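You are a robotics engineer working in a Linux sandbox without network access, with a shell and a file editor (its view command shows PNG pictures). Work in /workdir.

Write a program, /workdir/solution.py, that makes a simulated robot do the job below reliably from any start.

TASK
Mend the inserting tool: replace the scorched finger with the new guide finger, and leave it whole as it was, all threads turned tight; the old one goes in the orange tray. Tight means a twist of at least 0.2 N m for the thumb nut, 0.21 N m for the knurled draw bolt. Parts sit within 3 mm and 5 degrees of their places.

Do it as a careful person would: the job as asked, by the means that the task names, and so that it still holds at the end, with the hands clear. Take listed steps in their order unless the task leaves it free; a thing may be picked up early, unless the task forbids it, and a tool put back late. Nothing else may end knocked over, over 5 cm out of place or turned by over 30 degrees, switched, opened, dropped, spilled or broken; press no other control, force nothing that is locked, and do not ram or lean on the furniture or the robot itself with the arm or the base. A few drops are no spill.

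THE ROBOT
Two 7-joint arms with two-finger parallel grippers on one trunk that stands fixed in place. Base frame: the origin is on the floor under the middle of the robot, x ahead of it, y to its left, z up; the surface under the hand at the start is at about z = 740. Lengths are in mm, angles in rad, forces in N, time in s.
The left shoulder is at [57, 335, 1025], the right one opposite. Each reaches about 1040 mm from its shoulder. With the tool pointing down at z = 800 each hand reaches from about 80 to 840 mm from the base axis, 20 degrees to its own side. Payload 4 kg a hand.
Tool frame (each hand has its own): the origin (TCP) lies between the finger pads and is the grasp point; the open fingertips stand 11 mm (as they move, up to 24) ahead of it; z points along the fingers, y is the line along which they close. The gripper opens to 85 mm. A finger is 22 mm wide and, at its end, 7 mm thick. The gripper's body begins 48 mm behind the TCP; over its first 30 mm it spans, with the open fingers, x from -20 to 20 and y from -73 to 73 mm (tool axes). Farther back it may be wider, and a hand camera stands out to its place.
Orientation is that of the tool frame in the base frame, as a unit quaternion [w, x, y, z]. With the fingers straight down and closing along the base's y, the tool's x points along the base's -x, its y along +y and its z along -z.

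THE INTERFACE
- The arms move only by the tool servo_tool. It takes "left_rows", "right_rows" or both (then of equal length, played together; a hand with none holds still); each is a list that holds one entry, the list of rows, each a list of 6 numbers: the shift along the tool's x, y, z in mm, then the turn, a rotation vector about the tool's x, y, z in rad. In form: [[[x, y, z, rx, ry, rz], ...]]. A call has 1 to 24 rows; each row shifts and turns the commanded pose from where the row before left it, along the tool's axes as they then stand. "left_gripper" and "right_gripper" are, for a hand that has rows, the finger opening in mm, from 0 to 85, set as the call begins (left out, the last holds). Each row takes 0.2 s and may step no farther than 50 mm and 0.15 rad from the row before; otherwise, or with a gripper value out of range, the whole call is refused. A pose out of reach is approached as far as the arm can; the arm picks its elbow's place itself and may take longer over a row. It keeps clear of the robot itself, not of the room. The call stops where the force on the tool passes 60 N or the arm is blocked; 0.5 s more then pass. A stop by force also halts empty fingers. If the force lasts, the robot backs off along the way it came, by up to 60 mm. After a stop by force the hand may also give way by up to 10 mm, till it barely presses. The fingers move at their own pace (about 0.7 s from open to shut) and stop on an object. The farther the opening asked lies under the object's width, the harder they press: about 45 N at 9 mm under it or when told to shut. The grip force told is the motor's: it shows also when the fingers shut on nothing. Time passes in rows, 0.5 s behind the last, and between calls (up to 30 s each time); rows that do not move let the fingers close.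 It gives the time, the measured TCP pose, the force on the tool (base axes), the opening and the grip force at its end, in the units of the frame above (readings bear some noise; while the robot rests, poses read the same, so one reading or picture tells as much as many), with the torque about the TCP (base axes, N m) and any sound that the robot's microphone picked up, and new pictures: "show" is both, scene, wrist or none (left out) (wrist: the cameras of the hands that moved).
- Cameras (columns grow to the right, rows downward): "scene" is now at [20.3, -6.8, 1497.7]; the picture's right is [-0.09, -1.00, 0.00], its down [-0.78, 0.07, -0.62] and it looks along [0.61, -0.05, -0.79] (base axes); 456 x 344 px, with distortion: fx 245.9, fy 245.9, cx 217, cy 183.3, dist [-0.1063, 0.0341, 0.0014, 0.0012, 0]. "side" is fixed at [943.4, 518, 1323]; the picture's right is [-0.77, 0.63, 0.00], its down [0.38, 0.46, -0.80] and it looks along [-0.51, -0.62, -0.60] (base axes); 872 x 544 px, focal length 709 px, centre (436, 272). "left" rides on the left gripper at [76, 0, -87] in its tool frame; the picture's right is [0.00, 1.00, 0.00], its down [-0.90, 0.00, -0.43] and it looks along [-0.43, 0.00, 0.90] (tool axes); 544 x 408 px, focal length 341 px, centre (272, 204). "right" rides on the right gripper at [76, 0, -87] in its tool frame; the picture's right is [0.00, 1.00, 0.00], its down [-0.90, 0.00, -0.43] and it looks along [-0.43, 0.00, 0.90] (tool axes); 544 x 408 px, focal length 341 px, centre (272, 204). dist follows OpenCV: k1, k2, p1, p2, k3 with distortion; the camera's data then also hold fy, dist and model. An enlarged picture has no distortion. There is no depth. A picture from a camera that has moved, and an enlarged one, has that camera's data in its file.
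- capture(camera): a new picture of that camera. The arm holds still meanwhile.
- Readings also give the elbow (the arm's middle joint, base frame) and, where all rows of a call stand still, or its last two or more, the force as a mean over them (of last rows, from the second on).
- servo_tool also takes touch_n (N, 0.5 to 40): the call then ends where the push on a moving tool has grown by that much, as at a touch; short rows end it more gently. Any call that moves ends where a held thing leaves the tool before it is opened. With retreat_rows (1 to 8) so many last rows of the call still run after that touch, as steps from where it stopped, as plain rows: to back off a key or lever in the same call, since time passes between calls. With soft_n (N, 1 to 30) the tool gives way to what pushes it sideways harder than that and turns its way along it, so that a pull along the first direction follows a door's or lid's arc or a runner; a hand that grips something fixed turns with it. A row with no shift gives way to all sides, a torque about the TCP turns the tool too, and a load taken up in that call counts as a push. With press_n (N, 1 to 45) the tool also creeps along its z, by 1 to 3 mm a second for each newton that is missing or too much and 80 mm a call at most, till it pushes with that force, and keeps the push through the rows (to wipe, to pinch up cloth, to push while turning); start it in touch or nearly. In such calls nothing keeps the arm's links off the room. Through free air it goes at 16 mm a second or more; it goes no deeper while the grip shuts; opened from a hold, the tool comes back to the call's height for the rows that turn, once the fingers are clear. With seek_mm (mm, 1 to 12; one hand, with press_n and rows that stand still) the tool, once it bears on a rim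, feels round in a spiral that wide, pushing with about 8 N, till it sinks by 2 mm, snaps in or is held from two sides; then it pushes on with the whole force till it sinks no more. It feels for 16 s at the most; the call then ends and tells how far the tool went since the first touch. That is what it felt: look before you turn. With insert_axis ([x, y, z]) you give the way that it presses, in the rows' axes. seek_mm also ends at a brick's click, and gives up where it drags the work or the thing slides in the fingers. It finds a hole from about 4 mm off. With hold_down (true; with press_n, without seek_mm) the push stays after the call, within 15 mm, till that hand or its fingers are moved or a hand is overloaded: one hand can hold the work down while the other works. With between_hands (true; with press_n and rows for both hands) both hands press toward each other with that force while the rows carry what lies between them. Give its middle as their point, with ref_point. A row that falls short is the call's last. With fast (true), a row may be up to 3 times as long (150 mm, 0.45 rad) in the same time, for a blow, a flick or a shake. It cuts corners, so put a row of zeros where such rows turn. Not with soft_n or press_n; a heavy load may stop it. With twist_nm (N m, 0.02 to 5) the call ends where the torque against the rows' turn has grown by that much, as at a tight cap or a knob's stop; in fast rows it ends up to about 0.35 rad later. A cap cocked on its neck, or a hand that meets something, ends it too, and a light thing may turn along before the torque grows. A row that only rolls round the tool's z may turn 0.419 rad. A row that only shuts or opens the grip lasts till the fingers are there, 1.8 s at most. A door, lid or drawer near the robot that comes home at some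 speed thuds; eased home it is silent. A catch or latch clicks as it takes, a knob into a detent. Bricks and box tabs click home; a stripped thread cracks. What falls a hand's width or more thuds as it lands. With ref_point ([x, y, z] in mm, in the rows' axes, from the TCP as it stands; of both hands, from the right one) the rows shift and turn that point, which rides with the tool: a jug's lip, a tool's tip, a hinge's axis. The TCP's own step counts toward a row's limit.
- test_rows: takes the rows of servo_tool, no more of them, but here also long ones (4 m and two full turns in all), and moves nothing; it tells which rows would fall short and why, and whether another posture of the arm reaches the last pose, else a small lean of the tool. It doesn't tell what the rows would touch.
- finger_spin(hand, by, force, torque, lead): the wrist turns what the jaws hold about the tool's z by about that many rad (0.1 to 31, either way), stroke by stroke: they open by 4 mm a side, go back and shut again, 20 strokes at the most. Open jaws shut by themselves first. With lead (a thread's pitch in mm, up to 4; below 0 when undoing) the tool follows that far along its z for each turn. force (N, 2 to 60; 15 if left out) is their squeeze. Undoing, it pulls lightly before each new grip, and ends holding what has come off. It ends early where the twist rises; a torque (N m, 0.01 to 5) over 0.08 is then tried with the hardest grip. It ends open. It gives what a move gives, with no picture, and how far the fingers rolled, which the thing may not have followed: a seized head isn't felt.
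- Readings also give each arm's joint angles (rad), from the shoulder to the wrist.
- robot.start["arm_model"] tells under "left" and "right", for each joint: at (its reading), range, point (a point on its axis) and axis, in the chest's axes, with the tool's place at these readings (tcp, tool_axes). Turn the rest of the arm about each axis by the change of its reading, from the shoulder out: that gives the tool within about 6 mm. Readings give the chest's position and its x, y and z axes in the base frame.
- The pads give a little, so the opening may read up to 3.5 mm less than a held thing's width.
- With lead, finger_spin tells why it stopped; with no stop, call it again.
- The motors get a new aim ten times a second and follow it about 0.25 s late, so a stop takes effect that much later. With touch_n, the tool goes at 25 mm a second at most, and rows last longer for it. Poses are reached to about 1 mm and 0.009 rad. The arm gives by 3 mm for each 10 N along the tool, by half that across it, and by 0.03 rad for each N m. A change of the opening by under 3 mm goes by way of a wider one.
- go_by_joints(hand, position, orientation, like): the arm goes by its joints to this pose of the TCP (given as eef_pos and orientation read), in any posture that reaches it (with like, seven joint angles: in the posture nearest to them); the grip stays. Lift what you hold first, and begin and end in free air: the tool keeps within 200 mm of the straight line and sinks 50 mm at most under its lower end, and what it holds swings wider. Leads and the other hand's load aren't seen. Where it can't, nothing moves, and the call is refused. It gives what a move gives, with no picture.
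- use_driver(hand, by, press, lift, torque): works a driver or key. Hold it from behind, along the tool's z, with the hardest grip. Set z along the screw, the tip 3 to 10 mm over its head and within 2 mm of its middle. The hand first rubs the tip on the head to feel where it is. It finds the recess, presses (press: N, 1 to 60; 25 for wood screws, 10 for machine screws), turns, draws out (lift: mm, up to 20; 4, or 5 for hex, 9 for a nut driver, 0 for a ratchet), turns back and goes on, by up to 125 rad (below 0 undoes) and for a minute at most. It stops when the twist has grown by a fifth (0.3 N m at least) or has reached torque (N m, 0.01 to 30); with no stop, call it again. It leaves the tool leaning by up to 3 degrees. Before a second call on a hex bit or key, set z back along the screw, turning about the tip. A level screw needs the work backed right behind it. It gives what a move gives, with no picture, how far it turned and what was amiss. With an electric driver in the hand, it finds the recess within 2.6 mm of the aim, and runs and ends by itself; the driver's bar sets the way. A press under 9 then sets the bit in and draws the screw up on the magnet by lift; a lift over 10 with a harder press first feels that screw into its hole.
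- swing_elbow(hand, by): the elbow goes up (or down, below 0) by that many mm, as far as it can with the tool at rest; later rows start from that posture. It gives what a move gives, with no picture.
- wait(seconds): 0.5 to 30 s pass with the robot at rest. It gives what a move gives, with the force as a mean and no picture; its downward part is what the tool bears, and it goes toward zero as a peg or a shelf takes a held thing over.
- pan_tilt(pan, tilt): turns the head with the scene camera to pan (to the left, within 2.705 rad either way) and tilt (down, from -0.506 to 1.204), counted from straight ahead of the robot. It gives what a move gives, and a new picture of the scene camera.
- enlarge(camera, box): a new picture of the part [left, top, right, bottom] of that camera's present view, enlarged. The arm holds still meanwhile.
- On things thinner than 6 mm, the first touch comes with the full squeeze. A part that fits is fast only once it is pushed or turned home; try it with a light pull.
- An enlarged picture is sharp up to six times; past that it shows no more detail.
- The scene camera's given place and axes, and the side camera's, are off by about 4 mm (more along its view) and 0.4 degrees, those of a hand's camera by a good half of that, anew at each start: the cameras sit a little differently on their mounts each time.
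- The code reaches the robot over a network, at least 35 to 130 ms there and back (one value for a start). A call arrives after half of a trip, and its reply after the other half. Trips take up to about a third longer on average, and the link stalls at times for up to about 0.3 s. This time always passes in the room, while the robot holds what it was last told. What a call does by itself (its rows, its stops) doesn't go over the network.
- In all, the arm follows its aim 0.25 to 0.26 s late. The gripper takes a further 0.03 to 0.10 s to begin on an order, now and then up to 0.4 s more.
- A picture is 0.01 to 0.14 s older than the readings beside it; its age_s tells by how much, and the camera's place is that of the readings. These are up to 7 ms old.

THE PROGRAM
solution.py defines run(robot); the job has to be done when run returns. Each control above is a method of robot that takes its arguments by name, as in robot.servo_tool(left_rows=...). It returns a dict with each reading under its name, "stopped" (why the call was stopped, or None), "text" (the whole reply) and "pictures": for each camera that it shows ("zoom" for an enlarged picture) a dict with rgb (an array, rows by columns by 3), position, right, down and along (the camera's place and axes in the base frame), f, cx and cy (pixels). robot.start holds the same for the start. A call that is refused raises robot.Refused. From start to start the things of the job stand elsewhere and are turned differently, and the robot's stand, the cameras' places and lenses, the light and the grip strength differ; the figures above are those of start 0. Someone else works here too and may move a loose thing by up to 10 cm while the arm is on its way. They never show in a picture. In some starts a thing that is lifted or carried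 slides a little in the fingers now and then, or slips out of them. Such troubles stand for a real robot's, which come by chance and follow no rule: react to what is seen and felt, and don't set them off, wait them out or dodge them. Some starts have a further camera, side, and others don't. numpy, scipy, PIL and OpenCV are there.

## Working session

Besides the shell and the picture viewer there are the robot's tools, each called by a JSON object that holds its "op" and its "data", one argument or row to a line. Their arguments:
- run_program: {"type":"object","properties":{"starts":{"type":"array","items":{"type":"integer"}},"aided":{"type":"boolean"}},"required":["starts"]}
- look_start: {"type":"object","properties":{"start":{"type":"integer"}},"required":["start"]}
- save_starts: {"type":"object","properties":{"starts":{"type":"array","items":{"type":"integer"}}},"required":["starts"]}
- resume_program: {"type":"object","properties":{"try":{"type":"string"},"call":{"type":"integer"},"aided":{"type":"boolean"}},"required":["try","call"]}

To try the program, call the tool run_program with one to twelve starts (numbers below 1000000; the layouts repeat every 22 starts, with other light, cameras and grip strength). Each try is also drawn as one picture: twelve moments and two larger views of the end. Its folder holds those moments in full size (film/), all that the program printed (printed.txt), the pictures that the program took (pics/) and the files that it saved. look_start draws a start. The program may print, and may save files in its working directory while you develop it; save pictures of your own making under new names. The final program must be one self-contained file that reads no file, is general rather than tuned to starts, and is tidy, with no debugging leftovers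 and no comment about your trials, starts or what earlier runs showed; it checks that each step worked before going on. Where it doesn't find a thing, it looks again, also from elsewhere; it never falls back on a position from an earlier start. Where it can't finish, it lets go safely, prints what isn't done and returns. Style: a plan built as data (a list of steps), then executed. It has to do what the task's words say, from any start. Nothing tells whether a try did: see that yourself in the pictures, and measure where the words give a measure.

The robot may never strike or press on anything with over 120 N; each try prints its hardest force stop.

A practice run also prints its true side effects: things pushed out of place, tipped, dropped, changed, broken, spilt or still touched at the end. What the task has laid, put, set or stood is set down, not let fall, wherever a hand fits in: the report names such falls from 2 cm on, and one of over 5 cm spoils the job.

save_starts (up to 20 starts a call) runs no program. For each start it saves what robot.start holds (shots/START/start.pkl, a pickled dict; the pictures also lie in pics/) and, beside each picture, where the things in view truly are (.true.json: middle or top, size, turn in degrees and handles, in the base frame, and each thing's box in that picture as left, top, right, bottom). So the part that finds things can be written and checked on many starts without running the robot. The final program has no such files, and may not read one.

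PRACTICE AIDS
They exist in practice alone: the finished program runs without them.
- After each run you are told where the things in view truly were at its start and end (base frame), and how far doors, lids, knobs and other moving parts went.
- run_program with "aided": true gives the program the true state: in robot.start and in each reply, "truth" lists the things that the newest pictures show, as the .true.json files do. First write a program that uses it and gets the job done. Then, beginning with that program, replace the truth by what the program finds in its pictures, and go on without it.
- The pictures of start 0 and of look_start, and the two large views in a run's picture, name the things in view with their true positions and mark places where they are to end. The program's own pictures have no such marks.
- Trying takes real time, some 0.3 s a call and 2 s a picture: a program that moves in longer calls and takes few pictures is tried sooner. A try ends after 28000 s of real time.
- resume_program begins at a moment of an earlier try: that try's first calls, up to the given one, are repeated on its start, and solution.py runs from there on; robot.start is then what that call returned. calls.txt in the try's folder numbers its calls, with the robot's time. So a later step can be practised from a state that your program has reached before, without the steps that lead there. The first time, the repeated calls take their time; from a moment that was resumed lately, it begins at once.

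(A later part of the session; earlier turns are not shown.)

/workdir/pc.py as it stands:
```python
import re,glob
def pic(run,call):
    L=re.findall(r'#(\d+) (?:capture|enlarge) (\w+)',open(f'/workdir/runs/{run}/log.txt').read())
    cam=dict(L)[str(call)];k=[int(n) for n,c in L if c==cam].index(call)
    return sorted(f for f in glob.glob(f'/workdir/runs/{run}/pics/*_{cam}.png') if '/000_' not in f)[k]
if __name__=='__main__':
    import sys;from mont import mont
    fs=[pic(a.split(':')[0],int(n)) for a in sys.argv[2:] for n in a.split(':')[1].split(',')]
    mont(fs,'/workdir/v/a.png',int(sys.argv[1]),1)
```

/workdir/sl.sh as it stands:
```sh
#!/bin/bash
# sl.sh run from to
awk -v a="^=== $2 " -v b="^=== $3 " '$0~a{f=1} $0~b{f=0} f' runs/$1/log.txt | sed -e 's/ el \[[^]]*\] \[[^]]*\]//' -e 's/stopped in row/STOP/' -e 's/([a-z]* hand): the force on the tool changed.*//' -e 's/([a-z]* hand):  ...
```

{"op": "run_program", "data": {
  "starts": [72,73,74,75,76,77,78,79],
  "aided": true
}}

```text
start 72: the program ran to its end; ended at 1033 s after 517 calls; force stops 0; side effects: none; picture: runs/035_start72/film.png
truly, at the start (base frame, mm): guide finger middle [505.0, 80.0, 797.0], turned -90.0 degrees; guide finger middle [522.0, 90.0, 797.0], turned -30.0 degrees; guide finger middle [522.0, 110.0, 797.0], turned 30.0 degrees; guide finger middle [505.0, 120.0, 797.0], turned 90.0 degrees; guide finger middle [565.0, -110.0, 783.0], turned -90.0 degrees; guide finger middle [488.0, 90.0, 797.0], turned -150.0 degrees; clamp ring middle [505.0, 100.0, 784.0], turned -90.0 degrees; bronze stripper middle [505.0, 100.0, 814.0], turned -90.0 degrees; guide cap middle [505.0, 100.0, 839.0], turned -90.0 degrees; thumb nut middle [505.0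, 162.0, 798.0], turned -90.0 degrees; thumb nut middle [505.0, 38.0, 799.0], turned -90.0 degrees; knurled draw bolt middle [505.0, 100.0, 818.0], turned -90.0 degrees; scorched finger middle [488.0, 110.0, 797.0], turned 150.0 degrees; orange tray top [476.0, -119.0, 744.0], turned -175.0 degrees; orange tray middle [476.0, -119.0, 755.0], turned -175.0 degrees; inserting tool leaflet middle [741.0, -18.0, 873.0], turned -74.0 degrees
truly, at the end (base frame, mm): guide finger middle [505.0, 80.0, 797.0], turned -90.0 degrees; guide finger middle [505.0, 121.0, 797.0], turned 90.0 degrees; guide finger middle [487.0, 110.0, 797.0], turned 150.0 degrees; guide finger middle [487.0, 90.0, 797.0], turned -150.0 degrees; clamp ring middle [504.0, 101.0, 784.0], turned -90.0 degrees; bronze stripper middle [505.0, 100.0, 814.0], turned -89.0 degrees; guide cap middle [505.0, 101.0, 839.0], turned -90.0 degrees; thumb nut middle [505.0, 162.0, 798.0], turned 138.0 degrees; thumb nut middle [505.0, 38.0, 798.0], turned -15.0 degrees; knurled draw bolt middle [505.0, 100.0, 818.0], turned 10.0 degrees; scorched finger middle [475.0, -122.0, 747.0], turned 158.0 degrees; orange tray top [476.0, -119.0, 744.0], turned -175.0 degrees; cross screwdriver middle [370.0, 790.0, 755.0], turned 86.0 degrees
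done 1032.7 517 {'draw bolt': 28, 'first nut': 41, 'second nut': 41}

start 73: the program ran to its end; ended at 1196 s after 576 calls; force stops 0; side effects: none; picture: runs/035_start73/film.png
truly, at the start (base frame, mm): guide finger middle [655.0, 30.0, 797.0], turned -90.0 degrees; guide finger middle [672.0, 40.0, 797.0], turned -30.0 degrees; guide finger middle [672.0, 60.0, 797.0], turned 30.0 degrees; guide finger middle [655.0, 70.0, 797.0], turned 90.0 degrees; guide finger middle [715.0, -160.0, 783.0], turned -90.0 degrees; guide finger middle [638.0, 40.0, 797.0], turned -150.0 degrees; clamp ring middle [655.0, 50.0, 784.0], turned -90.0 degrees; bronze stripper middle [655.0, 50.0, 814.0], turned -90.0 degrees; guide cap middle [655.0, 50.0, 839.0], turned -90.0 degrees; thumb nut middle [655.0, 112.0, 798.0], turned -90.0 degrees; thumb nut middle [655.0, -12.0, 799.0], turned -90.0 degrees; knurled draw bolt middle [655.0, 50.0, 818.0], turned -90.0 degrees; scorched finger middle [638.0, 60.0, 797.0], turned 150.0 degrees; orange tray top [582.0, -88.0, 744.0], turned -21.0 degrees; orange tray middle [582.0, -88.0, 755.0], turned -21.0 degrees
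truly, at the end (base frame, mm): guide finger middle [655.0, 30.0, 797.0], turned -90.0 degrees; guide finger middle [673.0, 60.0, 797.0], turned 30.0 degrees; guide finger middle [655.0, 70.0, 797.0], turned 90.0 degrees; guide finger middle [637.0, 40.0, 797.0], turned -150.0 degrees; clamp ring middle [655.0, 50.0, 784.0], turned -90.0 degrees; bronze stripper middle [655.0, 50.0, 814.0], turned -93.0 degrees; guide cap middle [655.0, 50.0, 839.0], turned -90.0 degrees; thumb nut middle [655.0, 112.0, 798.0], turned 129.0 degrees; thumb nut middle [655.0, -12.0, 798.0], turned 66.0 degrees; knurled draw bolt middle [655.0, 50.0, 818.0], turned 3.0 degrees; scorched finger middle [582.0, -98.0, 747.0], turned -180.0 degrees; orange tray top [582.0, -88.0, 744.0], turned -21.0 degrees
done 1196.4 576 {'draw bolt': 28, 'first nut': 41, 'second nut': 41}

start 74: the program ran to its end; ended at 1018 s after 503 calls; force stops 0; side effects: none; picture: runs/035_start74/film.png
truly, at the start (base frame, mm): guide finger middle [605.0, -20.0, 797.0], turned -90.0 degrees; guide finger middle [622.0, -10.0, 797.0], turned -30.0 degrees; guide finger middle [622.0, 10.0, 797.0], turned 30.0 degrees; guide finger middle [605.0, 20.0, 797.0], turned 90.0 degrees; guide finger middle [665.0, -210.0, 783.0], turned -90.0 degrees; guide finger middle [588.0, -10.0, 797.0], turned -150.0 degrees; clamp ring middle [605.0, 0.0, 784.0], turned -90.0 degrees; bronze stripper middle [605.0, 0.0, 814.0], turned -90.0 degrees; guide cap middle [605.0, 0.0, 839.0], turned -90.0 degrees; thumb nut middle [605.0, 62.0, 798.0], turned -90.0 degrees; thumb nut middle [605.0, -62.0, 799.0], turned -90.0 degrees; knurled draw bolt middle [605.0, 0.0, 818.0], turned -90.0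 degrees; scorched finger middle [588.0, 10.0, 797.0], turned 150.0 degrees; orange tray top [578.0, -187.0, 744.0], turned 83.0 degrees; orange tray middle [578.0, -187.0, 755.0], turned 83.0 degrees; through screw middle [565.0, 557.0, 784.0], turned -90.0 degrees
truly, at the end (base frame, mm): guide finger middle [605.0, -20.0, 797.0], turned -90.0 degrees; guide finger middle [623.0, -10.0, 797.0], turned -30.0 degrees; guide finger middle [623.0, 10.0, 797.0], turned 30.0 degrees; guide finger middle [587.0, 10.0, 797.0], turned 150.0 degrees; guide finger middle [587.0, -10.0, 797.0], turned -150.0 degrees; clamp ring middle [605.0, 1.0, 784.0], turned -90.0 degrees; bronze stripper middle [605.0, 0.0, 814.0], turned -90.0 degrees; guide cap middle [605.0, 0.0, 839.0], turned -90.0 degrees; thumb nut middle [605.0, 62.0, 798.0], turned 143.0 degrees; thumb nut middle [605.0, -62.0, 798.0], turned 93.0 degrees; knurled draw bolt middle [512.0, 226.0, 749.0], turned 23.0 degrees; scorched finger middle [578.0, -194.0, 747.0], turned 157.0 degrees; orange tray top [578.0, -187.0, 744.0], turned 83.0 degrees; cross screwdriver middle [470.0, 690.0, 755.0], turned 86.0 degrees; through screw middle [565.0, 557.0, 784.0], turned -90.0 degrees; through screw middle [565.0, 583.0, 784.0], turned -90.0 degrees
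the draw bolt has slid by 8 mm in the fingers
FAILED step 23 bring ['draw bolt', 'tool'] call 499: Trouble neither hand can move the draw bolt
While leaving off: neither hand can move the draw bolt.

start 75: the program ran to its end; ended at 1047 s after 493 calls; force stops 0; side effects: none; picture: runs/035_start75/film.png
truly, at the start (base frame, mm): guide finger middle [696.0, 53.0, 797.0], turned -135.0 degrees; guide finger middle [716.0, 48.0, 797.0], turned -75.0 degrees; guide finger middle [605.0, -124.0, 783.0], turned -135.0 degrees; guide finger middle [691.0, 72.0, 797.0], turned 165.0 degrees; clamp ring middle [711.0, 67.0, 784.0], turned -135.0 degrees; bronze stripper middle [711.0, 67.0, 814.0], turned -135.0 degrees; guide cap middle [711.0, 67.0, 839.0], turned -135.0 degrees; thumb nut middle [755.0, 111.0, 798.0], turned -135.0 degrees; thumb nut middle [667.0, 23.0, 799.0], turned -135.0 degrees; knurled draw bolt middle [711.0, 67.0, 818.0], turned -135.0 degrees; scorched finger middle [705.0, 86.0, 797.0], turned 105.0 degrees; orange tray top [435.0, -110.0, 744.0], turned -135.0 degrees; orange tray middle [435.0, -110.0, 755.0], turned -135.0 degrees
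truly, at the end (base frame, mm): guide finger middle [696.0, 53.0, 797.0], turned -135.0 degrees; guide finger middle [716.0, 48.0, 797.0], turned -75.0 degrees; guide finger middle [705.0, 87.0, 797.0], turned 105.0 degrees; guide finger middle [691.0, 72.0, 797.0], turned 165.0 degrees; clamp ring middle [711.0, 68.0, 784.0], turned -135.0 degrees; bronze stripper middle [711.0, 67.0, 814.0], turned -136.0 degrees; guide cap middle [711.0, 67.0, 840.0], turned -135.0 degrees; thumb nut middle [755.0, 111.0, 798.0], turned 156.0 degrees; thumb nut middle [667.0, 23.0, 798.0], turned 10.0 degrees; knurled draw bolt middle [711.0, 67.0, 822.0], turned 12.0 degrees; scorched finger middle [433.0, -116.0, 748.0], turned 68.0 degrees; orange tray top [435.0, -110.0, 744.0], turned -135.0 degrees
the draw bolt has slid by 46 mm in the fingers
FAILED step 23 bring ['draw bolt', 'tool'] call 489: Trouble neither hand can move the draw bolt
While leaving off: neither hand can move the draw bolt.

start 76: the program ran to its end; ended at 1244 s after 598 calls; force stops 0; side effects: none; picture: runs/035_start76/film.png
truly, at the start (base frame, mm): guide finger middle [725.0, 81.0, 797.0], turned 45.0 degrees; guide finger middle [605.0, -124.0, 783.0], turned -135.0 degrees; guide finger middle [691.0, 72.0, 797.0], turned 165.0 degrees; clamp ring middle [711.0, 67.0, 784.0], turned -135.0 degrees; bronze stripper middle [711.0, 67.0, 814.0], turned -135.0 degrees; guide cap middle [711.0, 67.0, 839.0], turned -135.0 degrees; thumb nut middle [755.0, 111.0, 798.0], turned -135.0 degrees; thumb nut middle [667.0, 23.0, 799.0], turned -135.0 degrees; knurled draw bolt middle [711.0, 67.0, 818.0], turned -135.0 degrees; scorched finger middle [705.0, 86.0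, 797.0], turned 105.0 degrees; orange tray top [435.0, -110.0, 744.0], turned -135.0 degrees; orange tray middle [435.0, -110.0, 755.0], turned -135.0 degrees
truly, at the end (base frame, mm): guide finger middle [697.0, 53.0, 797.0], turned -135.0 degrees; guide finger middle [716.0, 48.0, 797.0], turned -75.0 degrees; guide finger middle [725.0, 82.0, 797.0], turned 45.0 degrees; guide finger middle [705.0, 87.0, 797.0], turned 105.0 degrees; guide finger middle [691.0, 72.0, 797.0], turned 165.0 degrees; clamp ring middle [711.0, 68.0, 784.0], turned -135.0 degrees; bronze stripper middle [711.0, 67.0, 814.0], turned -136.0 degrees; guide cap middle [711.0, 68.0, 839.0], turned -135.0 degrees; thumb nut middle [755.0, 111.0, 798.0], turned -78.0 degrees; thumb nut middle [667.0, 23.0, 798.0], turned -60.0 degrees; knurled draw bolt middle [711.0, 67.0, 818.0], turned -133.0 degrees; scorched finger middle [431.0, -111.0, 747.0], turned -45.0 degrees; orange tray top [435.0, -110.0, 744.0], turned -135.0 degrees
the draw bolt has slid by 19 mm in the fingers
the draw bolt has slid by 8 mm in the fingers
done 1243.9 598 {'draw bolt': 32, 'first nut': 41, 'second nut': 46}

start 77: the program ran to its end; ended at 1068 s after 516 calls; force stops 0; side effects: none; picture: runs/035_start77/film.png
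truly, at the start (base frame, mm): guide finger middle [696.0, 53.0, 797.0], turned -135.0 degrees; guide finger middle [716.0, 48.0, 797.0], turned -75.0 degrees; guide finger middle [605.0, -124.0, 783.0], turned -135.0 degrees; guide finger middle [691.0, 72.0, 797.0], turned 165.0 degrees; clamp ring middle [711.0, 67.0, 784.0], turned -135.0 degrees; bronze stripper middle [711.0, 67.0, 814.0], turned -135.0 degrees; guide cap middle [711.0, 67.0, 839.0], turned -135.0 degrees; thumb nut middle [755.0, 111.0, 798.0], turned -135.0 degrees; thumb nut middle [667.0, 23.0, 799.0], turned -135.0 degrees; knurled draw bolt middle [711.0, 67.0, 818.0], turned -135.0 degrees; scorched finger middle [705.0, 86.0, 797.0], turned 105.0 degrees; orange tray top [435.0, -110.0, 744.0], turned -135.0 degrees; orange tray middle [435.0, -110.0, 755.0], turned -135.0 degrees
truly, at the end (base frame, mm): guide finger middle [696.0, 53.0, 797.0], turned -135.0 degrees; guide finger middle [716.0, 47.0, 797.0], turned -75.0 degrees; guide finger middle [706.0, 87.0, 797.0], turned 105.0 degrees; guide finger middle [691.0, 72.0, 797.0], turned 165.0 degrees; clamp ring middle [710.0, 67.0, 784.0], turned -135.0 degrees; bronze stripper middle [711.0, 67.0, 814.0], turned -135.0 degrees; guide cap middle [711.0, 67.0, 839.0], turned -135.0 degrees; thumb nut middle [755.0, 111.0, 798.0], turned 158.0 degrees; thumb nut middle [667.0, 23.0, 798.0], turned 11.0 degrees; knurled draw bolt middle [711.0, 67.0, 822.0], turned 20.0 degrees; scorched finger middle [435.0, -109.0, 748.0], turned 67.0 degrees; orange tray top [435.0, -110.0, 744.0], turned -135.0 degrees
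the draw bolt has slid by 49 mm in the fingers
FAILED step 23 bring ['draw bolt', 'tool'] call 511: Trouble neither hand can move the draw bolt
While leaving off: neither hand can move the draw bolt.

start 78: the program ran to its end; ended at 1072 s after 501 calls; force stops 0; side effects: none; picture: runs/035_start78/film.png
truly, at the start (base frame, mm): guide finger middle [730.0, 62.0, 797.0], turned -15.0 degrees; guide finger middle [725.0, 81.0, 797.0], turned 45.0 degrees; guide finger middle [605.0, -124.0, 783.0], turned -135.0 degrees; guide finger middle [691.0, 72.0, 797.0], turned 165.0 degrees; clamp ring middle [711.0, 67.0, 784.0], turned -135.0 degrees; bronze stripper middle [711.0, 67.0, 814.0], turned -135.0 degrees; guide cap middle [711.0, 67.0, 839.0], turned -135.0 degrees; thumb nut middle [754.0, 111.0, 798.0], turned -135.0 degrees; thumb nut middle [667.0, 23.0, 799.0], turned -135.0 degrees; knurled draw bolt middle [711.0, 67.0, 818.0], turned -135.0 degrees; scorched finger middle [705.0, 86.0, 797.0], turned 105.0 degrees; orange tray top [435.0, -110.0, 744.0], turned -135.0 degrees; orange tray middle [435.0, -110.0, 755.0], turned -135.0 degrees
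truly, at the end (base frame, mm): guide finger middle [730.0, 62.0, 797.0], turned -15.0 degrees; guide finger middle [725.0, 82.0, 797.0], turned 45.0 degrees; guide finger middle [705.0, 87.0, 797.0], turned 105.0 degrees; guide finger middle [691.0, 72.0, 797.0], turned 165.0 degrees; clamp ring middle [710.0, 68.0, 784.0], turned -135.0 degrees; bronze stripper middle [711.0, 67.0, 814.0], turned -135.0 degrees; guide cap middle [711.0, 68.0, 839.0], turned -135.0 degrees; thumb nut middle [754.0, 111.0, 798.0], turned 155.0 degrees; thumb nut middle [667.0, 23.0, 798.0], turned 26.0 degrees; knurled draw bolt middle [711.0, 67.0, 822.0], turned 32.0 degrees; scorched finger middle [433.0, -111.0, 747.0], turned -23.0 degrees; orange tray top [435.0, -110.0, 744.0], turned -135.0 degrees
the fingers did not find the first nut; trying again
the draw bolt has slid by 22 mm in the fingers
the draw bolt has slid by 52 mm in the fingers
FAILED step 23 bring ['draw bolt', 'tool'] call 496: Trouble neither hand can move the draw bolt
While leaving off: neither hand can move the draw bolt.

start 79: the program ran to its end; ended at 1027 s after 531 calls; force stops 0; side effects: none; picture: runs/035_start79/film.png
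truly, at the start (base frame, mm): guide finger middle [505.0, 580.0, 797.0], turned -90.0 degrees; guide finger middle [522.0, 590.0, 797.0], turned -30.0 degrees; guide finger middle [565.0, 390.0, 783.0], turned -90.0 degrees; guide finger middle [487.0, 590.0, 797.0], turned -150.0 degrees; clamp ring middle [505.0, 600.0, 784.0], turned -90.0 degrees; bronze stripper middle [505.0, 600.0, 814.0], turned -90.0 degrees; guide cap middle [505.0, 600.0, 839.0], turned -90.0 degrees; thumb nut middle [505.0, 662.0, 798.0], turned -90.0 degrees; thumb nut middle [505.0, 538.0, 799.0], turned -90.0 degrees; knurled draw bolt middle [505.0, 600.0, 818.0], turned -90.0 degrees; scorched finger middle [487.0, 610.0, 797.0], turned 150.0 degrees; orange tray top [463.0, 387.0, 744.0], turned -52.0 degrees; orange tray middle [463.0, 387.0, 755.0], turned -52.0 degrees; inserting tool leaflet middle [757.0, 518.0, 873.0], turned -91.0 degrees
truly, at the end (base frame, mm): guide finger middle [505.0, 580.0, 797.0], turned -90.0 degrees; guide finger middle [522.0, 590.0, 797.0], turned -30.0 degrees; guide finger middle [487.0, 611.0, 797.0], turned 150.0 degrees; guide finger middle [487.0, 590.0, 797.0], turned -150.0 degrees; clamp ring middle [505.0, 600.0, 784.0], turned -91.0 degrees; bronze stripper middle [505.0, 601.0, 814.0], turned -90.0 degrees; guide cap middle [505.0, 601.0, 839.0], turned -90.0 degrees; thumb nut middle [505.0, 662.0, 798.0], turned 170.0 degrees; thumb nut middle [505.0, 538.0, 798.0], turned 58.0 degrees; knurled draw bolt middle [505.0, 600.0, 818.0], turned 27.0 degrees; scorched finger middle [464.0, 389.0, 748.0], turned -68.0 degrees; orange tray top [463.0, 387.0, 744.0], turned -52.0 degrees; orange tray middle [463.0, 387.0, 755.0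], turned -52.0 degrees
the fingers did not find the clamp ring; trying again
done 1027.0 531 {'draw bolt': 28, 'first nut': 41, 'second nut': 41}
```

```bash
cd /workdir && for s in 74 75 76 77 78; do echo "-- $s"; grep -n -B3 -A1 "has slid" runs/035_start$s/log.txt | grep -E "slid|load|height|capture" | cut -c1-170; done; cat ld3.py; cat ld.py
```

```text
-- 74
680-  #499 capture right None
681:!! the draw bolt has slid by 8 mm in the fingers
682-> load draw bolt TRUE-belief [-0.4  2.5  0.6] at [606.0, -2.0, 926.0] yaw 26.0 (belief 90) tilt 1 (belief 3)
-- 75
665-  #489 capture left None
666:!! the draw bolt has slid by 46 mm in the fingers
667-> load draw bolt TRUE-belief [ 0.4 22.  -7.5] at [713.0, 68.0, 928.0] yaw 12.0 (belief 41) tilt 1 (belief 30)
-- 76
674-  #502 capture left None
675:!! the draw bolt has slid by 19 mm in the fingers
676-> load draw bolt TRUE-belief [ 0.9 10.5  1.8] at [710.0, 69.0, 929.0] yaw -101.0 (belief 44) tilt 0 (belief 12)
705-  #519 capture left None
706:!! the draw bolt has slid by 8 mm in the fingers
707-> load draw bolt TRUE-belief [ 0.5 -2.6  1.1] at [710.0, 69.0, 929.0] yaw -101.0 (belief 45) tilt 0 (belief 4)
-- 77
694-  #511 capture left None
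695:!! the draw bolt has slid by 49 mm in the fingers
696-> load draw bolt TRUE-belief [-0.  21.8 -6.4] at [712.0, 68.0, 930.0] yaw 20.0 (belief 41) tilt 0 (belief 32)
-- 78
668-  #480 capture left None
669:!! the draw bolt has slid by 22 mm in the fingers
670-> load draw bolt TRUE-belief [ 0.6 12.5  2.9] at [711.0, 69.0, 927.0] yaw 3.0 (belief 44) tilt 0 (belief 13)
698-  #496 capture left None
699:!! the draw bolt has slid by 52 mm in the fingers
700-> load draw bolt TRUE-belief [ 0.8 25.4 -7.4] at [711.0, 70.0, 928.0] yaw 31.0 (belief 39) tilt 0 (belief 35)
import pickle,numpy as np,collections
res=pickle.load(open('/tmp/ld2.pkl','rb'))
for pen,margin in((.01,.05),(.01,.12)):
    print('pen',pen,margin);T=collections.defaultdict(list)
    for run,name,al,r,n in res:
        row=[]
        for f in r:
            sc=f[:,0]-pen*np.minimum(f[:,1],10)-margin*(np.arange(len(f))>0);k=np.argmax(sc);row.append((f[k,0]>.4 and f[k,1]>5,f[k,2],f[0,0],f[k,1]))
        T[name.split()[-1] if 'finger' not in name else name].append(row)
    for k,v in T.items():
        v=np.array(v,float);print(f'{k:16}{len(v):3} alarms',v[:,:,0].sum(0).astype(int),'err',[round(float(np.median(v[v[:,i,0]>0,i,1])),1) if v[:,i,0].any() else 0 for i in range(6)],'nominal support',np.percentile(v[:,0,2],[0,50]).round(2),'max shift',v[:,0,3].max().round(1))
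import sys,re,pickle
from vlib import *
from pc import pic
def loads(run):
    log=open(f'runs/{run}/log.txt').read()
    for n,name,kind,side,hp,R,op,p,Q,mount,table,shift in pickle.load(open(f'runs/{run}/loads.pkl','rb')):
        m=re.search(rf'#{n} capture \w+ None\n((?:!!.*\n)*)> load (.*)',log)
        if not m:continue
        v=View(load(pic(run,n)),table);v.remount(mount,shift)
        boxes=hand_boxes(op)[:8]+[0,0,0,1,1,1,0];boxes[:,3:6]+=.7*boxes[:,6:]
        v.hidden=v.mask([Piece(block(2*dx,2*dy,z-dz,z+dz,x,y)).moved(hp,R) for x,y,z,dx,dy,dz,_ in boxes],margin=2)
        yield dict(n=n,name=name,kind=globals()[kind],hp=hp,R=R,op=op,p=p,Q=Q,v=v,alarm=m.group(1).strip(),truth=m.group(2),run=run)
if __name__=='__main__':
    ims=[]
    for run in sys.argv[2:]:
        for L in loads(run):
            if re.search(sys.argv[1],L['name']):
                print(L['n'],L['alarm'][-32:],L['truth'][:140]);ims.append(draw(L['v'],[(L['kind'].shape,L['p'],L['Q'])],2,380))
    mont(ims[:20],'v/a.png',5,1)
```

```bash
cd /workdir && python3 ld.py bolt 035_start72 035_start74 035_start75 035_start76 035_start77 035_start79 | cut -c1-150
```

```text
61  draw bolt TRUE-belief [0.1 0.3 0.1] at [466.0, 269.0, 783.0] yaw 155.0 (belief -73) tilt 83 (belief 83)
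468  draw bolt TRUE-belief [0.7 0.9 1. ] at [505.0, 101.0, 930.0] yaw 49.0 (belief 90) tilt 0 (belief 0)
64  draw bolt TRUE-belief [ 0.5 -1.6 -1.6] at [464.0, 138.0, 781.0] yaw -145.0 (belief -124) tilt 83 (belief 82)
499  has slid by 8 mm in the fingers draw bolt TRUE-belief [-0.4  2.5  0.6] at [606.0, -2.0, 926.0] yaw 26.0 (belief 90) tilt 1 (belief 3)
61  draw bolt TRUE-belief [0.9 1.3 0.8] at [571.0, 145.0, 783.0] yaw 136.0 (belief 142) tilt 82 (belief 83)
489 has slid by 46 mm in the fingers draw bolt TRUE-belief [ 0.4 22.  -7.5] at [713.0, 68.0, 928.0] yaw 12.0 (belief 41) tilt 1 (belief 30)
69  draw bolt TRUE-belief [ 0.2  0.6 -1.2] at [588.0, 169.0, 781.0] yaw 41.0 (belief 142) tilt 83 (belief 83)
502 has slid by 19 mm in the fingers draw bolt TRUE-belief [ 0.9 10.5  1.8] at [710.0, 69.0, 929.0] yaw -101.0 (belief 44) tilt 0 (belief 12)
504  draw bolt TRUE-belief [ 1.1  2.8 10.6] at [548.0, 111.0, 793.0] yaw -41.0 (belief 171) tilt 95 (belief 82)
519  has slid by 8 mm in the fingers draw bolt TRUE-belief [ 0.5 -2.6  1.1] at [710.0, 69.0, 929.0] yaw -101.0 (belief 45) tilt 0 (belief 4)
521  draw bolt TRUE-belief [ 1.4  0.9 -2.3] at [589.0, 169.0, 780.0] yaw -1.0 (belief 142) tilt 79 (belief 83)
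538  draw bolt TRUE-belief [ 0.4  1.4 -0.2] at [712.0, 70.0, 928.0] yaw -93.0 (belief 45) tilt 0 (belief 0)
542  draw bolt TRUE-belief [ 0.1  1.6 -0.5] at [711.0, 70.0, 898.0] yaw -93.0 (belief 45) tilt 0 (belief 0)
63  draw bolt TRUE-belief [ 0.1  0.6 -0.7] at [569.0, 148.0, 783.0] yaw 136.0 (belief 142) tilt 83 (belief 83)
511 has slid by 49 mm in the fingers draw bolt TRUE-belief [-0.  21.8 -6.4] at [712.0, 68.0, 930.0] yaw 20.0 (belief 41) tilt 0 (belief 32)
58  draw bolt TRUE-belief [-1.3  0.4  1.3] at [488.0, 785.0, 784.0] yaw -117.0 (belief -107) tilt 83 (belief 82)
482  draw bolt TRUE-belief [-0.5  1.6  0.5] at [505.0, 602.0, 929.0] yaw 63.0 (belief 90) tilt 0 (belief 0)
```

View /workdir/v/a.png

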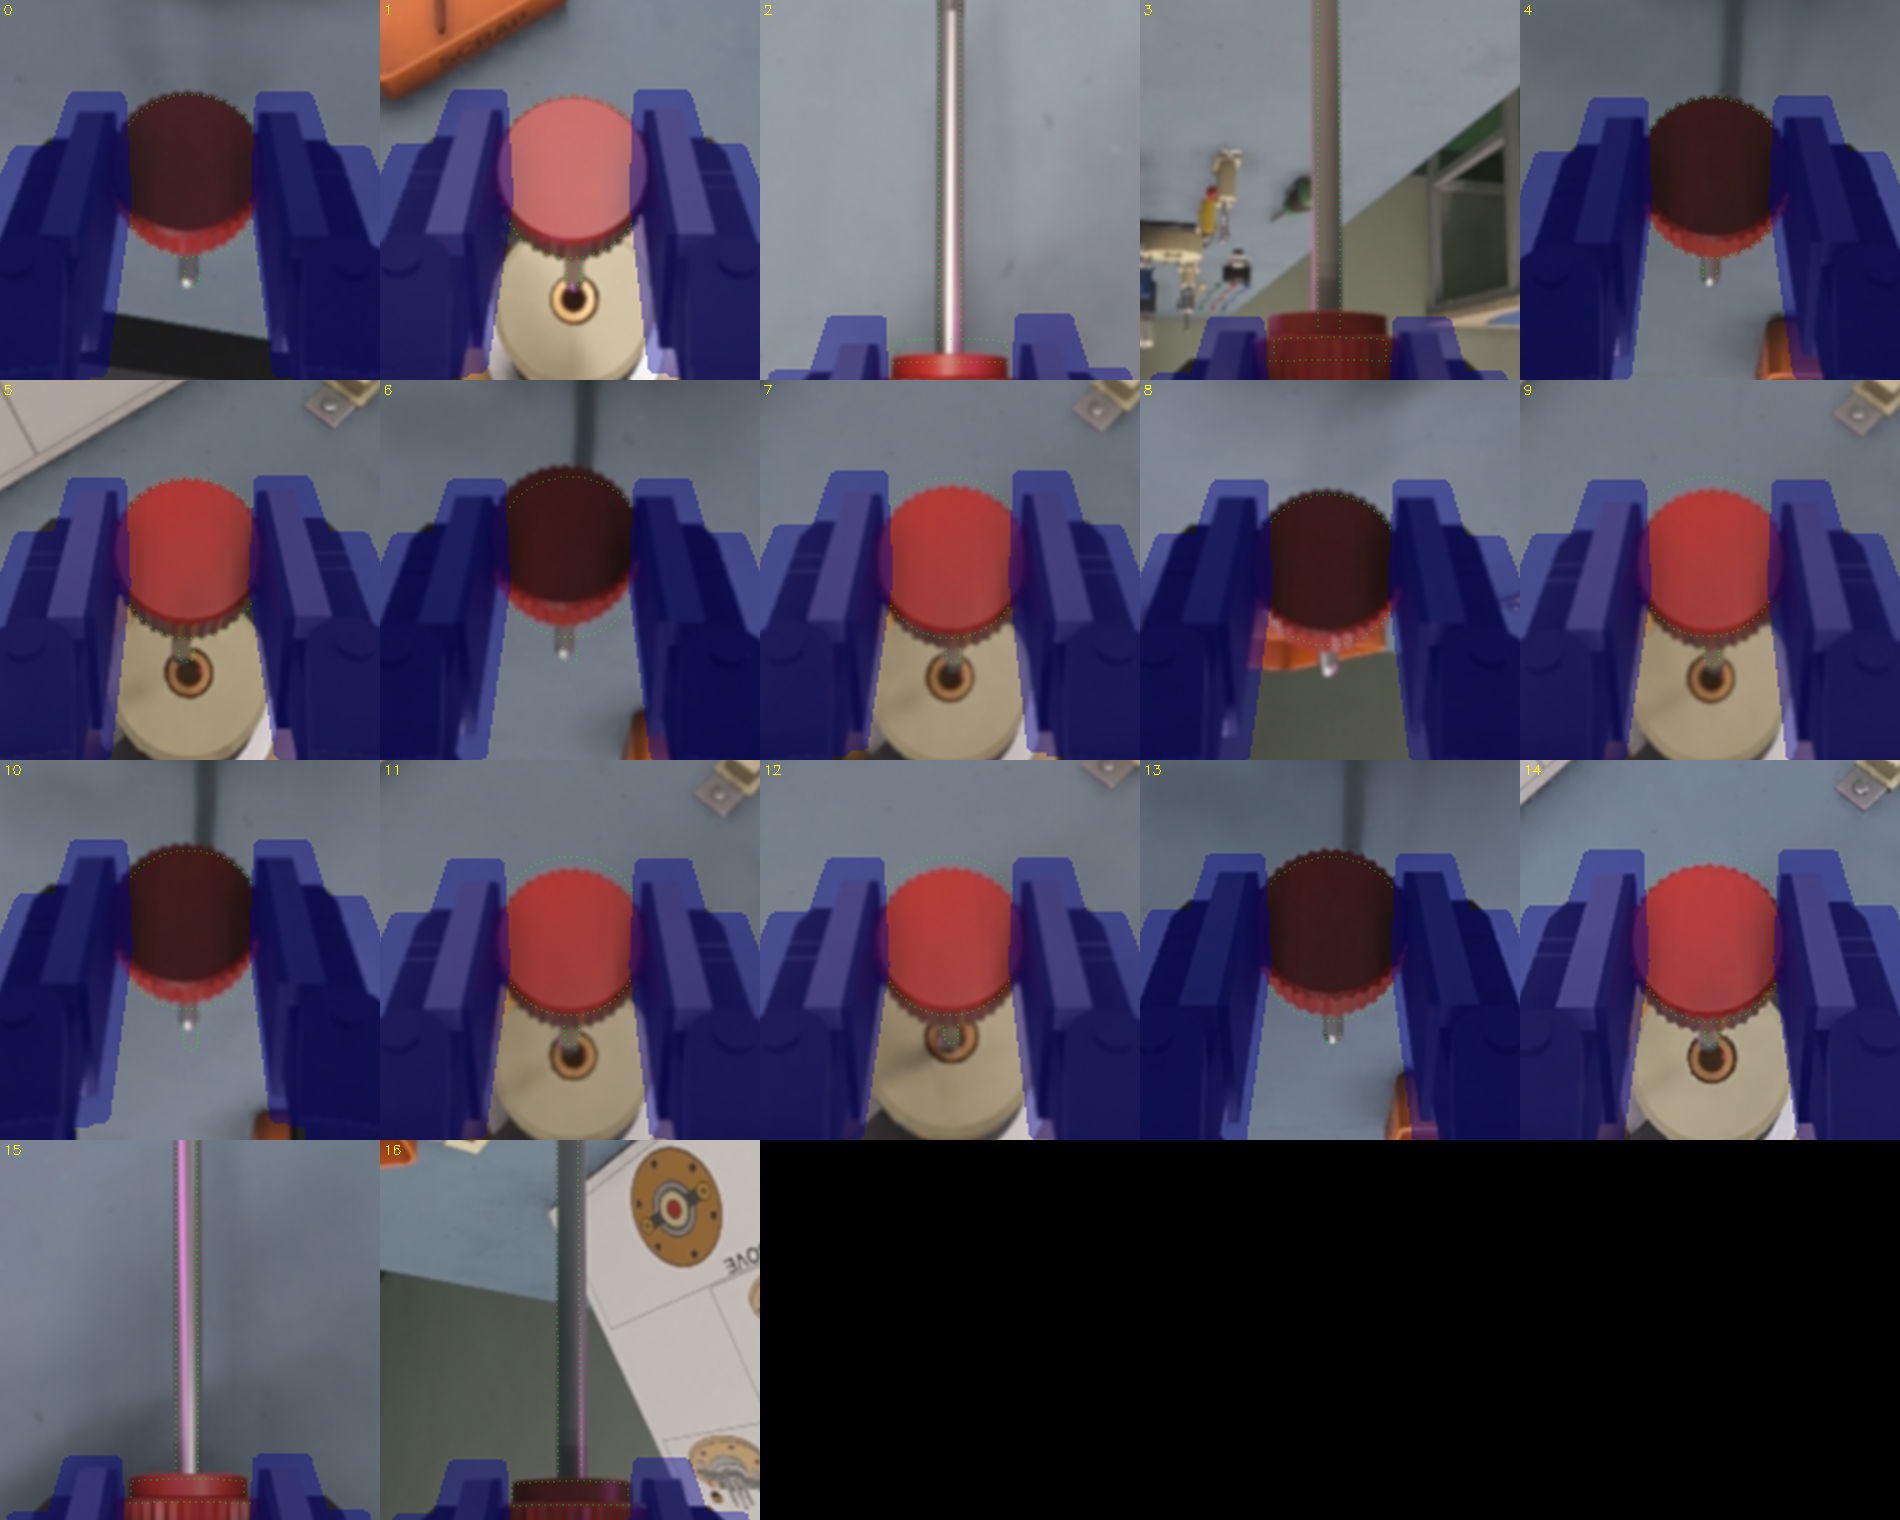

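```bash
cd /workdir && cat slides.py; python3 slides.py 2>&1 | tail -30 | cut -c1-170; cat ld2.py
```

```text
import re,glob,sys,numpy as np
for f in sorted(sum([glob.glob(f'runs/{a}_*/log.txt') for a in sys.argv[1:]],[])):
    t=None;n=0;out=[]
    for l in open(f):
        m=re.search(r'TRUE-belief \[([^]]*)\].*tilt (\d+)',l)
        if l.startswith('  #'):call=l.split()[0]
        if l.startswith('> taken') and m:t=(l.split(' TRUE')[0][8:],np.array(m[1].split(),float),int(m[2]));n+=1
        elif l.startswith('> lower') and m and t:
            d=np.array(m[1].split(),float)-t[1]
            if np.abs(d).max()>1.8 or (abs(int(m[2])-t[2])>3 and 'bolt' not in t[0] and 'scor' not in t[0]):out.append(f'{t[0]}{call} {d.round(1)} tilt {t[2]}->{m[2]}')
            t=None
        elif l.startswith('> recover') and m and 'lost' in l:out.append(f'LOST {l[10:].strip()[:110]}')
    print(f[5:-8],n,*['\n     '+o for o in out])
from ld import *
from multiprocessing import Pool
def fits(L,p0,Q0,reaches,spread):
    R,kind=L['R'],L['kind'];pads=L['hp']+R[:,2]*(pad_reach(L['op'])-6);o=[]
    for drop,pivot in itertools.product((0,5,10),(0,-.25,.25,-.5,.5)):
        def pose_of(values):
            t=turn(R[:,1]*(pivot+values[3]));return pads+t@(p0-pads)+R@values[:3]-drop*UP,t@Q0
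        values,s=fit_edges([L['v']],kind.shape,pose_of,spread,reaches);p,Q=pose_of(values)
        d=lambda a,A:np.linalg.norm(kind.points@(Q-A).T+p-a,axis=1).max()
        o.append((s,d(p0,Q0),d(L['p'],L['Q'])))
    return np.array(o)
PERT=[(0,0),(4,0),(8,0),(5,.25),(8,-.5),(8,.5)]
def job(a):
    run,reaches,spread=a;out=[]
    for L in loads(run):
        if out and out[-1][1]==L['name'] and out[-1][2]:
            out.append((run,L['name'],'',None));continue
        R=L['R'];pads=L['hp']+R[:,2]*(pad_reach(L['op'])-6);r=[]
        for drop,piv in PERT:
            t=turn(-R[:,1]*piv);r.append(fits(L,pads+t@(L['p']+drop*UP-pads),t@L['Q'],reaches,spread))
        out.append((run,L['name'],L['alarm'],np.array(r),L['n']))
    return [o for o in out if o[3] is not None]
if __name__=='__main__':
    runs=sorted(d[5:] for d in glob.glob('runs/033*'))
    with Pool(2) as P:res=sum(P.map(job,[(r,(12,8,5,4),[1.5,.7,1.5,.05]) for r in runs]),[])
    pickle.dump(res,open('/tmp/ld2.pkl','wb'))
```

```bash
cd /workdir && python3 slides.py 028 029 030 031 032 033 035 2>&1 | grep -B1 "^     " | grep -v "^--" | cut -c1-170 | head -70
```

```text
031_start24 12 
     scorched finger#233 [-0.7 -1.9  1.3] tilt 0->62 
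     second nut#275 [-2.5  1.   0.1] tilt 0->0
031_start26 3 
     stripper#100 [ 0.2 -0.4 -3.5] tilt 0->0 
     LOST first nut lost TRUE-belief [-17.9   4.7 -33.6] at [594.0, -43.0, 750.0] yaw -32.0 (belief -45) tilt 3
031_start27 4 
     LOST clamp ring lost TRUE-belief [  1.5   0.3 -51. ] at [711.0, 67.0, 785.0] yaw -135.0 (belief 45) tilt 2
031_start41 12 
     new finger#242 [-1.9 -0.5 -0.6] tilt 0->0
032_start47 12 
     draw bolt#487 [ 1.3  2.6 -2.3] tilt 82->1
032_start48 12 
     new finger#240 [0.2 2.3 0.6] tilt 0->0 
     draw bolt#471 [ 2.   0.4 -0.9] tilt 82->1
032_start50 12 
     LOST clamp ring lost TRUE-belief [ -0.3   2.  -40.7] at [505.0, 99.0, 784.0] yaw -90.0 (belief 90) tilt 0 
     second nut#296 [ 0.9 -2.  -0.2] tilt 0->0 
     first nut#366 [ 0.1 -3.   0.6] tilt 0->0
032_start52 8 
     draw bolt#64 [ 0.9 -2.  -2.2] tilt 0->82 
     LOST second nut lost TRUE-belief [-47.2 141.5 -68.7] at [559.0, 203.0, 748.0] yaw -134.0 (belief -178) tilt 180
032_start53 13 
     first nut#357 [-0.4  2.  -0.3] tilt 1->1 
     draw bolt#474 [ 3.2  1.3 -2.2] tilt 83->2
032_start57 12 
     scorched finger#242 [ 0.   2.1 -0.8] tilt 0->62
032_start59 17 
     LOST clamp ring lost TRUE-belief [-10.3  17.1 -89.5] at [458.0, 535.0, 746.0] yaw 30.0 (belief -150) tilt 0 
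     LOST clamp ring lost TRUE-belief [ -2.6   3.9 -91.1] at [454.0, 539.0, 746.0] yaw 27.0 (belief -150) tilt 0 
     guide cap#488 [-2.7  1.5 -7.6] tilt 0->33
032_start64 11 
     second nut#292 [ 0.3  2.1 -0.3] tilt 0->0
032_start65 12 
     draw bolt#465 [-0.9  5.2 -3.3] tilt 82->2
033_start52 14 
     LOST clamp ring lost TRUE-belief [-17.6 -91.8 -84.8] at [642.0, 81.0, 758.0] yaw -77.0 (belief 111) tilt 12 (belief 
     clamp ring#276 [ 0.5  0.3 -0.7] tilt 14->1 
     second nut#345 [-0.7  2.2  0.8] tilt 1->1 
     first nut#415 [-0.3  2.3 -0.4] tilt 1->1 
     draw bolt#574 [-1.6  1.2 -2.9] tilt 82->79 
     draw bolt#596 [ 2.3 -0.2 -1.2] tilt 83->1
033_start59 14 
     clamp ring#219 [-0.4  1.  -4. ] tilt 0->1 
     scorched finger#240 [2.5 2.4 5.3] tilt 0->56 
     LOST clamp ring lost TRUE-belief [  9.2  91.2 -45.5] at [484.0, 542.0, 746.0] yaw -38.0 (belief 129) tilt 0 (belief 
     first nut#384 [2.7 0.  2.9] tilt 0->4 
     first nut#401 [2.2 0.  2.9] tilt 0->4 
     first nut#417 [2.5 0.2 1.8] tilt 1->4 
     first nut#433 [ 3.2 -0.4  2.6] tilt 1->2 
     first nut#452 [ 2.  -0.1  2.6] tilt 1->4
033_start61 13 
     draw bolt#60 [-1.1 -0.8  2.4] tilt 0->83 
     scorched finger#238 [3.  2.1 2.5] tilt 0->65 
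     new finger#254 [-2.2 -0.8  0.1] tilt 0->0 
     first nut#363 [2.5 0.6 2.3] tilt 0->4 
     first nut#385 [2.8 1.5 1.7] tilt 1->5 
     first nut#419 [3.1 0.7 2.3] tilt 1->5 
     first nut#435 [ 1.   0.3 -0.6] tilt 0->12
033_start65 14 
     new finger#253 [-0.4  2.6  3.2] tilt 0->3 
     draw bolt#516 [-0.1  0.8 -2.7] tilt 82->79 
     draw bolt#531 [-2.3  1.7 -2.3] tilt 82->3
035_start72 12 
     first nut#346 [-0.9  2.2 -0.3] tilt 0->0
035_start73 12 
     clamp ring#293 [-1.9 -2.8 -0.1] tilt 0->0 
     first nut#392 [ 0.2 -2.1  0. ] tilt 1->0
035_start74 12 
     draw bolt#64 [ 1.  -3.7 -3.4] tilt 0->83 
```

```bash
cd /workdir && for s in 72 73 74 75 76 77 78 79; do echo "-- $s"; ./sl.sh 035_start$s 13 14 | grep -E "sighting|two_sides|located" | cut -c1-40 | awk '{printf "%s %s; ", $2, $3}'; echo; ./sl.sh 035_start$s 20 21 | grep -o " T [-0-9.]*" | tr -d 'T\n'; echo; grep "fit_pose" runs/035_start$s/log.txt; done; ./sl.sh 035_start73 15 16 | grep -E "^>" | cut -c1-150 | head -30; grep -B12 "did not find" runs/035_start7[89]/log.txt | cut -c22-190 | grep -v -E "capture|gripp=85"
```

```text
-- 72
sighting 0.60; sighting 0.00; sighting 0.00; sighting 0.00; from_two_sides 0.55; located scorched; 
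  -0.01  0.01  0.0  0.11  0.27  0.28  0.19  0.15  -0.06  0.22  0.43  0.36  0.0  -0.02
> fit_pose 0.78 [504.2 100.4 738.8] tilt 0 
-- 73
sighting 0.56; sighting 0.07; sighting 0.00; sighting 0.00; from_two_sides 0.61; located scorched; 
  -0.05  0.0  0.01  -0.11  0.21  0.15  0.09  0.31  0.22  0.36  -0.02  -0.01
> fit_pose 0.84 [654.1  49.1 739.5] tilt 0 
-- 74
sighting 0.48; sighting 0.22; sighting 0.13; sighting 0.00; from_two_sides 0.51; located scorched; 
  0.0  0.01  -0.01  0.0  0.09  0.35  0.02  0.03
-- 75
sighting 0.72; sighting 0.06; sighting 0.00; sighting 0.00; from_two_sides 0.67; located scorched; 
  -0.04  -0.03  -0.04  0.1  0.44  0.02  0.02
-- 76
sighting 0.62; sighting 0.11; sighting 0.00; sighting 0.00; from_two_sides 0.70; located scorched; 
  -0.03  -0.03  0.01  0.0  0.02  0.32  0.01  0.0
> fit_pose 0.78 [710.4  68.3 738.9] tilt 0 
-- 77
sighting 0.74; sighting 0.06; sighting 0.06; sighting 0.00; from_two_sides 0.70; located scorched; 
  0.0  0.01  0.0  -0.09  0.21  0.24  0.1  0.1  0.18  0.29  0.39  0.48  0.0  0.01
-- 78
sighting 0.61; sighting 0.13; sighting 0.00; sighting 0.00; from_two_sides 0.69; located scorched; 
  -0.01  0.01  -0.01  -0.03  0.5  -0.01  0.0
-- 79
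sighting 0.78; sighting 0.12; sighting 0.08; sighting 0.14; from_two_sides 0.76; located scorched; 
  0.01  0.04  0.0  -0.01  0.43  0.05  0.02
> fit_pose 0.83 [505.6 599.7 738.9] tilt 0 
> choose clamp ring table->tool left exact True gripyaw 180 tilt 0 off [ 0.   0.  22.3] to [654.1  49.1 777.4] yaw 90 tilt 0 posture [195.3   0.8  -0.
> sighting 0.65 [595.3 334.4 739.4] tilt 0 (match 0.87)
> located clamp ring table [595.3 334.4 739.4] TRUE-belief [1.7 0.6 0.6] at [597.0, 335.0, 746.0] yaw 30.0 (belief -150) tilt 0 (belief 0) 2s
> choose clamp ring table->tool left exact True gripyaw 180 tilt 0 off [ 0.   0.  22.3] to [654.1  49.1 777.4] yaw 90 tilt 0 posture [197.7   0.8  -0.
> take clamp ring table TRUE-belief [1.7 0.6 0.6] at [597.0, 335.0, 746.0] yaw 30.0 (belief -150) tilt 0 (belief 0)
> taken clamp ring TRUE-belief [1.6 1.2 0.9] at [596.0, 335.0, 762.0] yaw 30.0 (belief -150) tilt 0 (belief 0)
> choose clamp ring hand->tool left exact True gripyaw 180 tilt 0 off [-0.9  0.  22.4] to [654.1  49.1 777.4] yaw 90 tilt 0 posture [195.8   0.9  -0.9
> load clamp ring TRUE-belief [-0.4 -2.1  0.7] at [652.0, 47.0, 874.0] yaw -90.0 (belief 90) tilt 0 (belief 0)
> lower TRUE-belief [-0.3 -1.6  0.8] at [654.0, 48.0, 852.0] yaw -90.0 (belief 90) tilt 0 (belief 0)
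> height 18.8
> load clamp ring TRUE-belief [-0.3 -2.   0.7] at [655.0, 49.0, 802.0] yaw -90.0 (belief 90) tilt 1 (belief 0)
> lower TRUE-belief [-0.4 -2.2  1.1] at [655.0, 50.0, 804.0] yaw -90.0 (belief 90) tilt 1 (belief 0)
> height -0.1
> released clamp ring TRUE-belief [0.9 0.9 0.6] at [655.0, 50.0, 784.0] yaw -90.0 (belief 90) tilt 0 (belief 0)
txt-> sighting 0.64 [500.5  51.3 738.2] tilt 0 (match 0.90)
txt-> located first nut table [500.5  51.3 738.2] TRUE-belief [ 0.5 -0.3  1.3] at [501.0, 51.0, 748.0] yaw -14.0 (belief -45) tilt 0 (belief 0) 4s
txt-> choose first nut table->tool left exact True gripyaw 330 tilt 0 off [ 0.   0.  28.6] to [666.3  23.7 794.2] yaw 25 tilt 0 posture [211.6   0.8   0.4] [47.7  1.3 -0
txt-> take first nut table TRUE-belief [ 0.5 -0.3  1.3] at [501.0, 51.0, 748.0] yaw -14.0 (belief -45) tilt 0 (belief 0)
txt-  #338 [765.2] l rows=14 gripp=33.0: [500.9  51.6 802.1] lean [0.1 0.1] y-75 F [-0.4  0.4  0.8] T 0.0 op 32.3 0 j7 0.6 el [ 4  8 -2] [ 334  217 1321]
txt-  #339 [767.5] l rows=8 touch=5: [501.1  52.2 766.6] lean [0.2 0. ] y-75 F [-0.5  0.6  0. ] T 0.02 op 32.3 0 j7 0.6 el [ 4  8 -2] [ 346  202 1306]
txt-  #340 [768.5] l rows=2: [501.1  51.3 766.8] lean [ 0.1 -0.1] y-75 F [ 0.  -0.5 -0.4] T 0.04 op 32.3 0 j7 0.6 el [ 4  8 -2] [ 347  203 1305]
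txt-  #341 [769.5] l rows=2: [499.7  51.5 766.7] lean [ 0.3 -0. ] y-75 F [ 0.1 -0.2 -0.1] T -0.01 op 32.3 0 j7 0.6 el [ 4  8 -2] [ 343  201 1308]
txt-  #342 [770.7] l rows=1 gripp=0.0: [499.7  51.5 766.7] lean [ 0.1 -0.1] y-75 F [ 0.1 -0.2  0.1] T -0.02 op 0.0 40 j7 0.6 el [ 4  8 -2] [ 343  201 1308]
txt-  #343 [771.9] l rows=1 gripp=33.0: [499.7  51.5 766.7] lean [ 0.1 -0.1] y-75 F [-0.2  0.2  0.2] T -0.01 op 32.9 0 j7 0.6 el [ 4  8 -2] [ 343  201 1308]
txt-  #344 [773.1] l rows=3: [499.8  51.3 801.8] lean [ 0.3 -0. ] y-75 F [-0.1 -0.7 -0.8] T -0.02 op 32.9 0 j7 0.6 el [ 4  8 -2] [ 331  208 1323]
txt:!! the fingers did not find the first nut; trying again

txt-> sighting 0.54 [409.5 885.3 738.7] tilt 0 (match 0.84)
txt-> located clamp ring table [409.5 885.3 738.7] TRUE-belief [-0.5 -0.3  1.3] at [409.0, 885.0, 746.0] yaw -120.0 (belief 60) tilt 0 (belief 0) 2s
txt-> choose clamp ring table->tool left exact True gripyaw 0 tilt 0 off [ 0.   0.  22.3] to [505.8 599.9 776.7] yaw 90 tilt 0 posture [77.6  1.1 -0.2] [207.3   0.9  -1.
txt-> take clamp ring table TRUE-belief [-0.5 -0.3  1.3] at [409.0, 885.0, 746.0] yaw -120.0 (belief 60) tilt 0 (belief 0)
txt-  #259 [530.3] l rows=17 gripp=74.0: [410.  885.5 795.7] lean [-0.4  0. ] y60 F [-0.6 -0.5  0.8] T 0.0 op 73.9 0 j7 0.2 el [-8 11  5] [ 311  610 1218]
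txt-  #260 [532.2] l rows=7 touch=5: [409.6 884.9 760.6] lean [-0.5 -0. ] y60 F [-0.8 -0.1  0.9] T 0.01 op 73.9 0 j7 0.2 el [-8 11  5] [ 320  614 1200]
txt-  #261 [533.6] l rows=1 gripp=0.0: [410.8 886.1 763.8] lean [-0.1  0.1] y60 F [ 1.1 -0.5  3.1] T 0.01 op 0.2 30 j7 0.2 el [-8 11  5] [ 315  613 1201]
txt-  #262 [535.4] l rows=1 gripp=74.0: [410.7 886.4 764. ] lean [0. 0.] y60 F [-0.1 -0.2  0.5] T 0.0 op 74.4 0 j7 0.2 el [-8 11  5] [ 317  614 1201]
txt-  #263 [536.5] l rows=3: [409.2 884.6 796.3] lean [0. 0.] y60 F [ 0.3  0.1 -0.7] T 0.0 op 74.4 0 j7 0.2 el [-8 11  5] [ 310  608 1217]
txt:!! the fingers did not find the clamp ring; trying again
```

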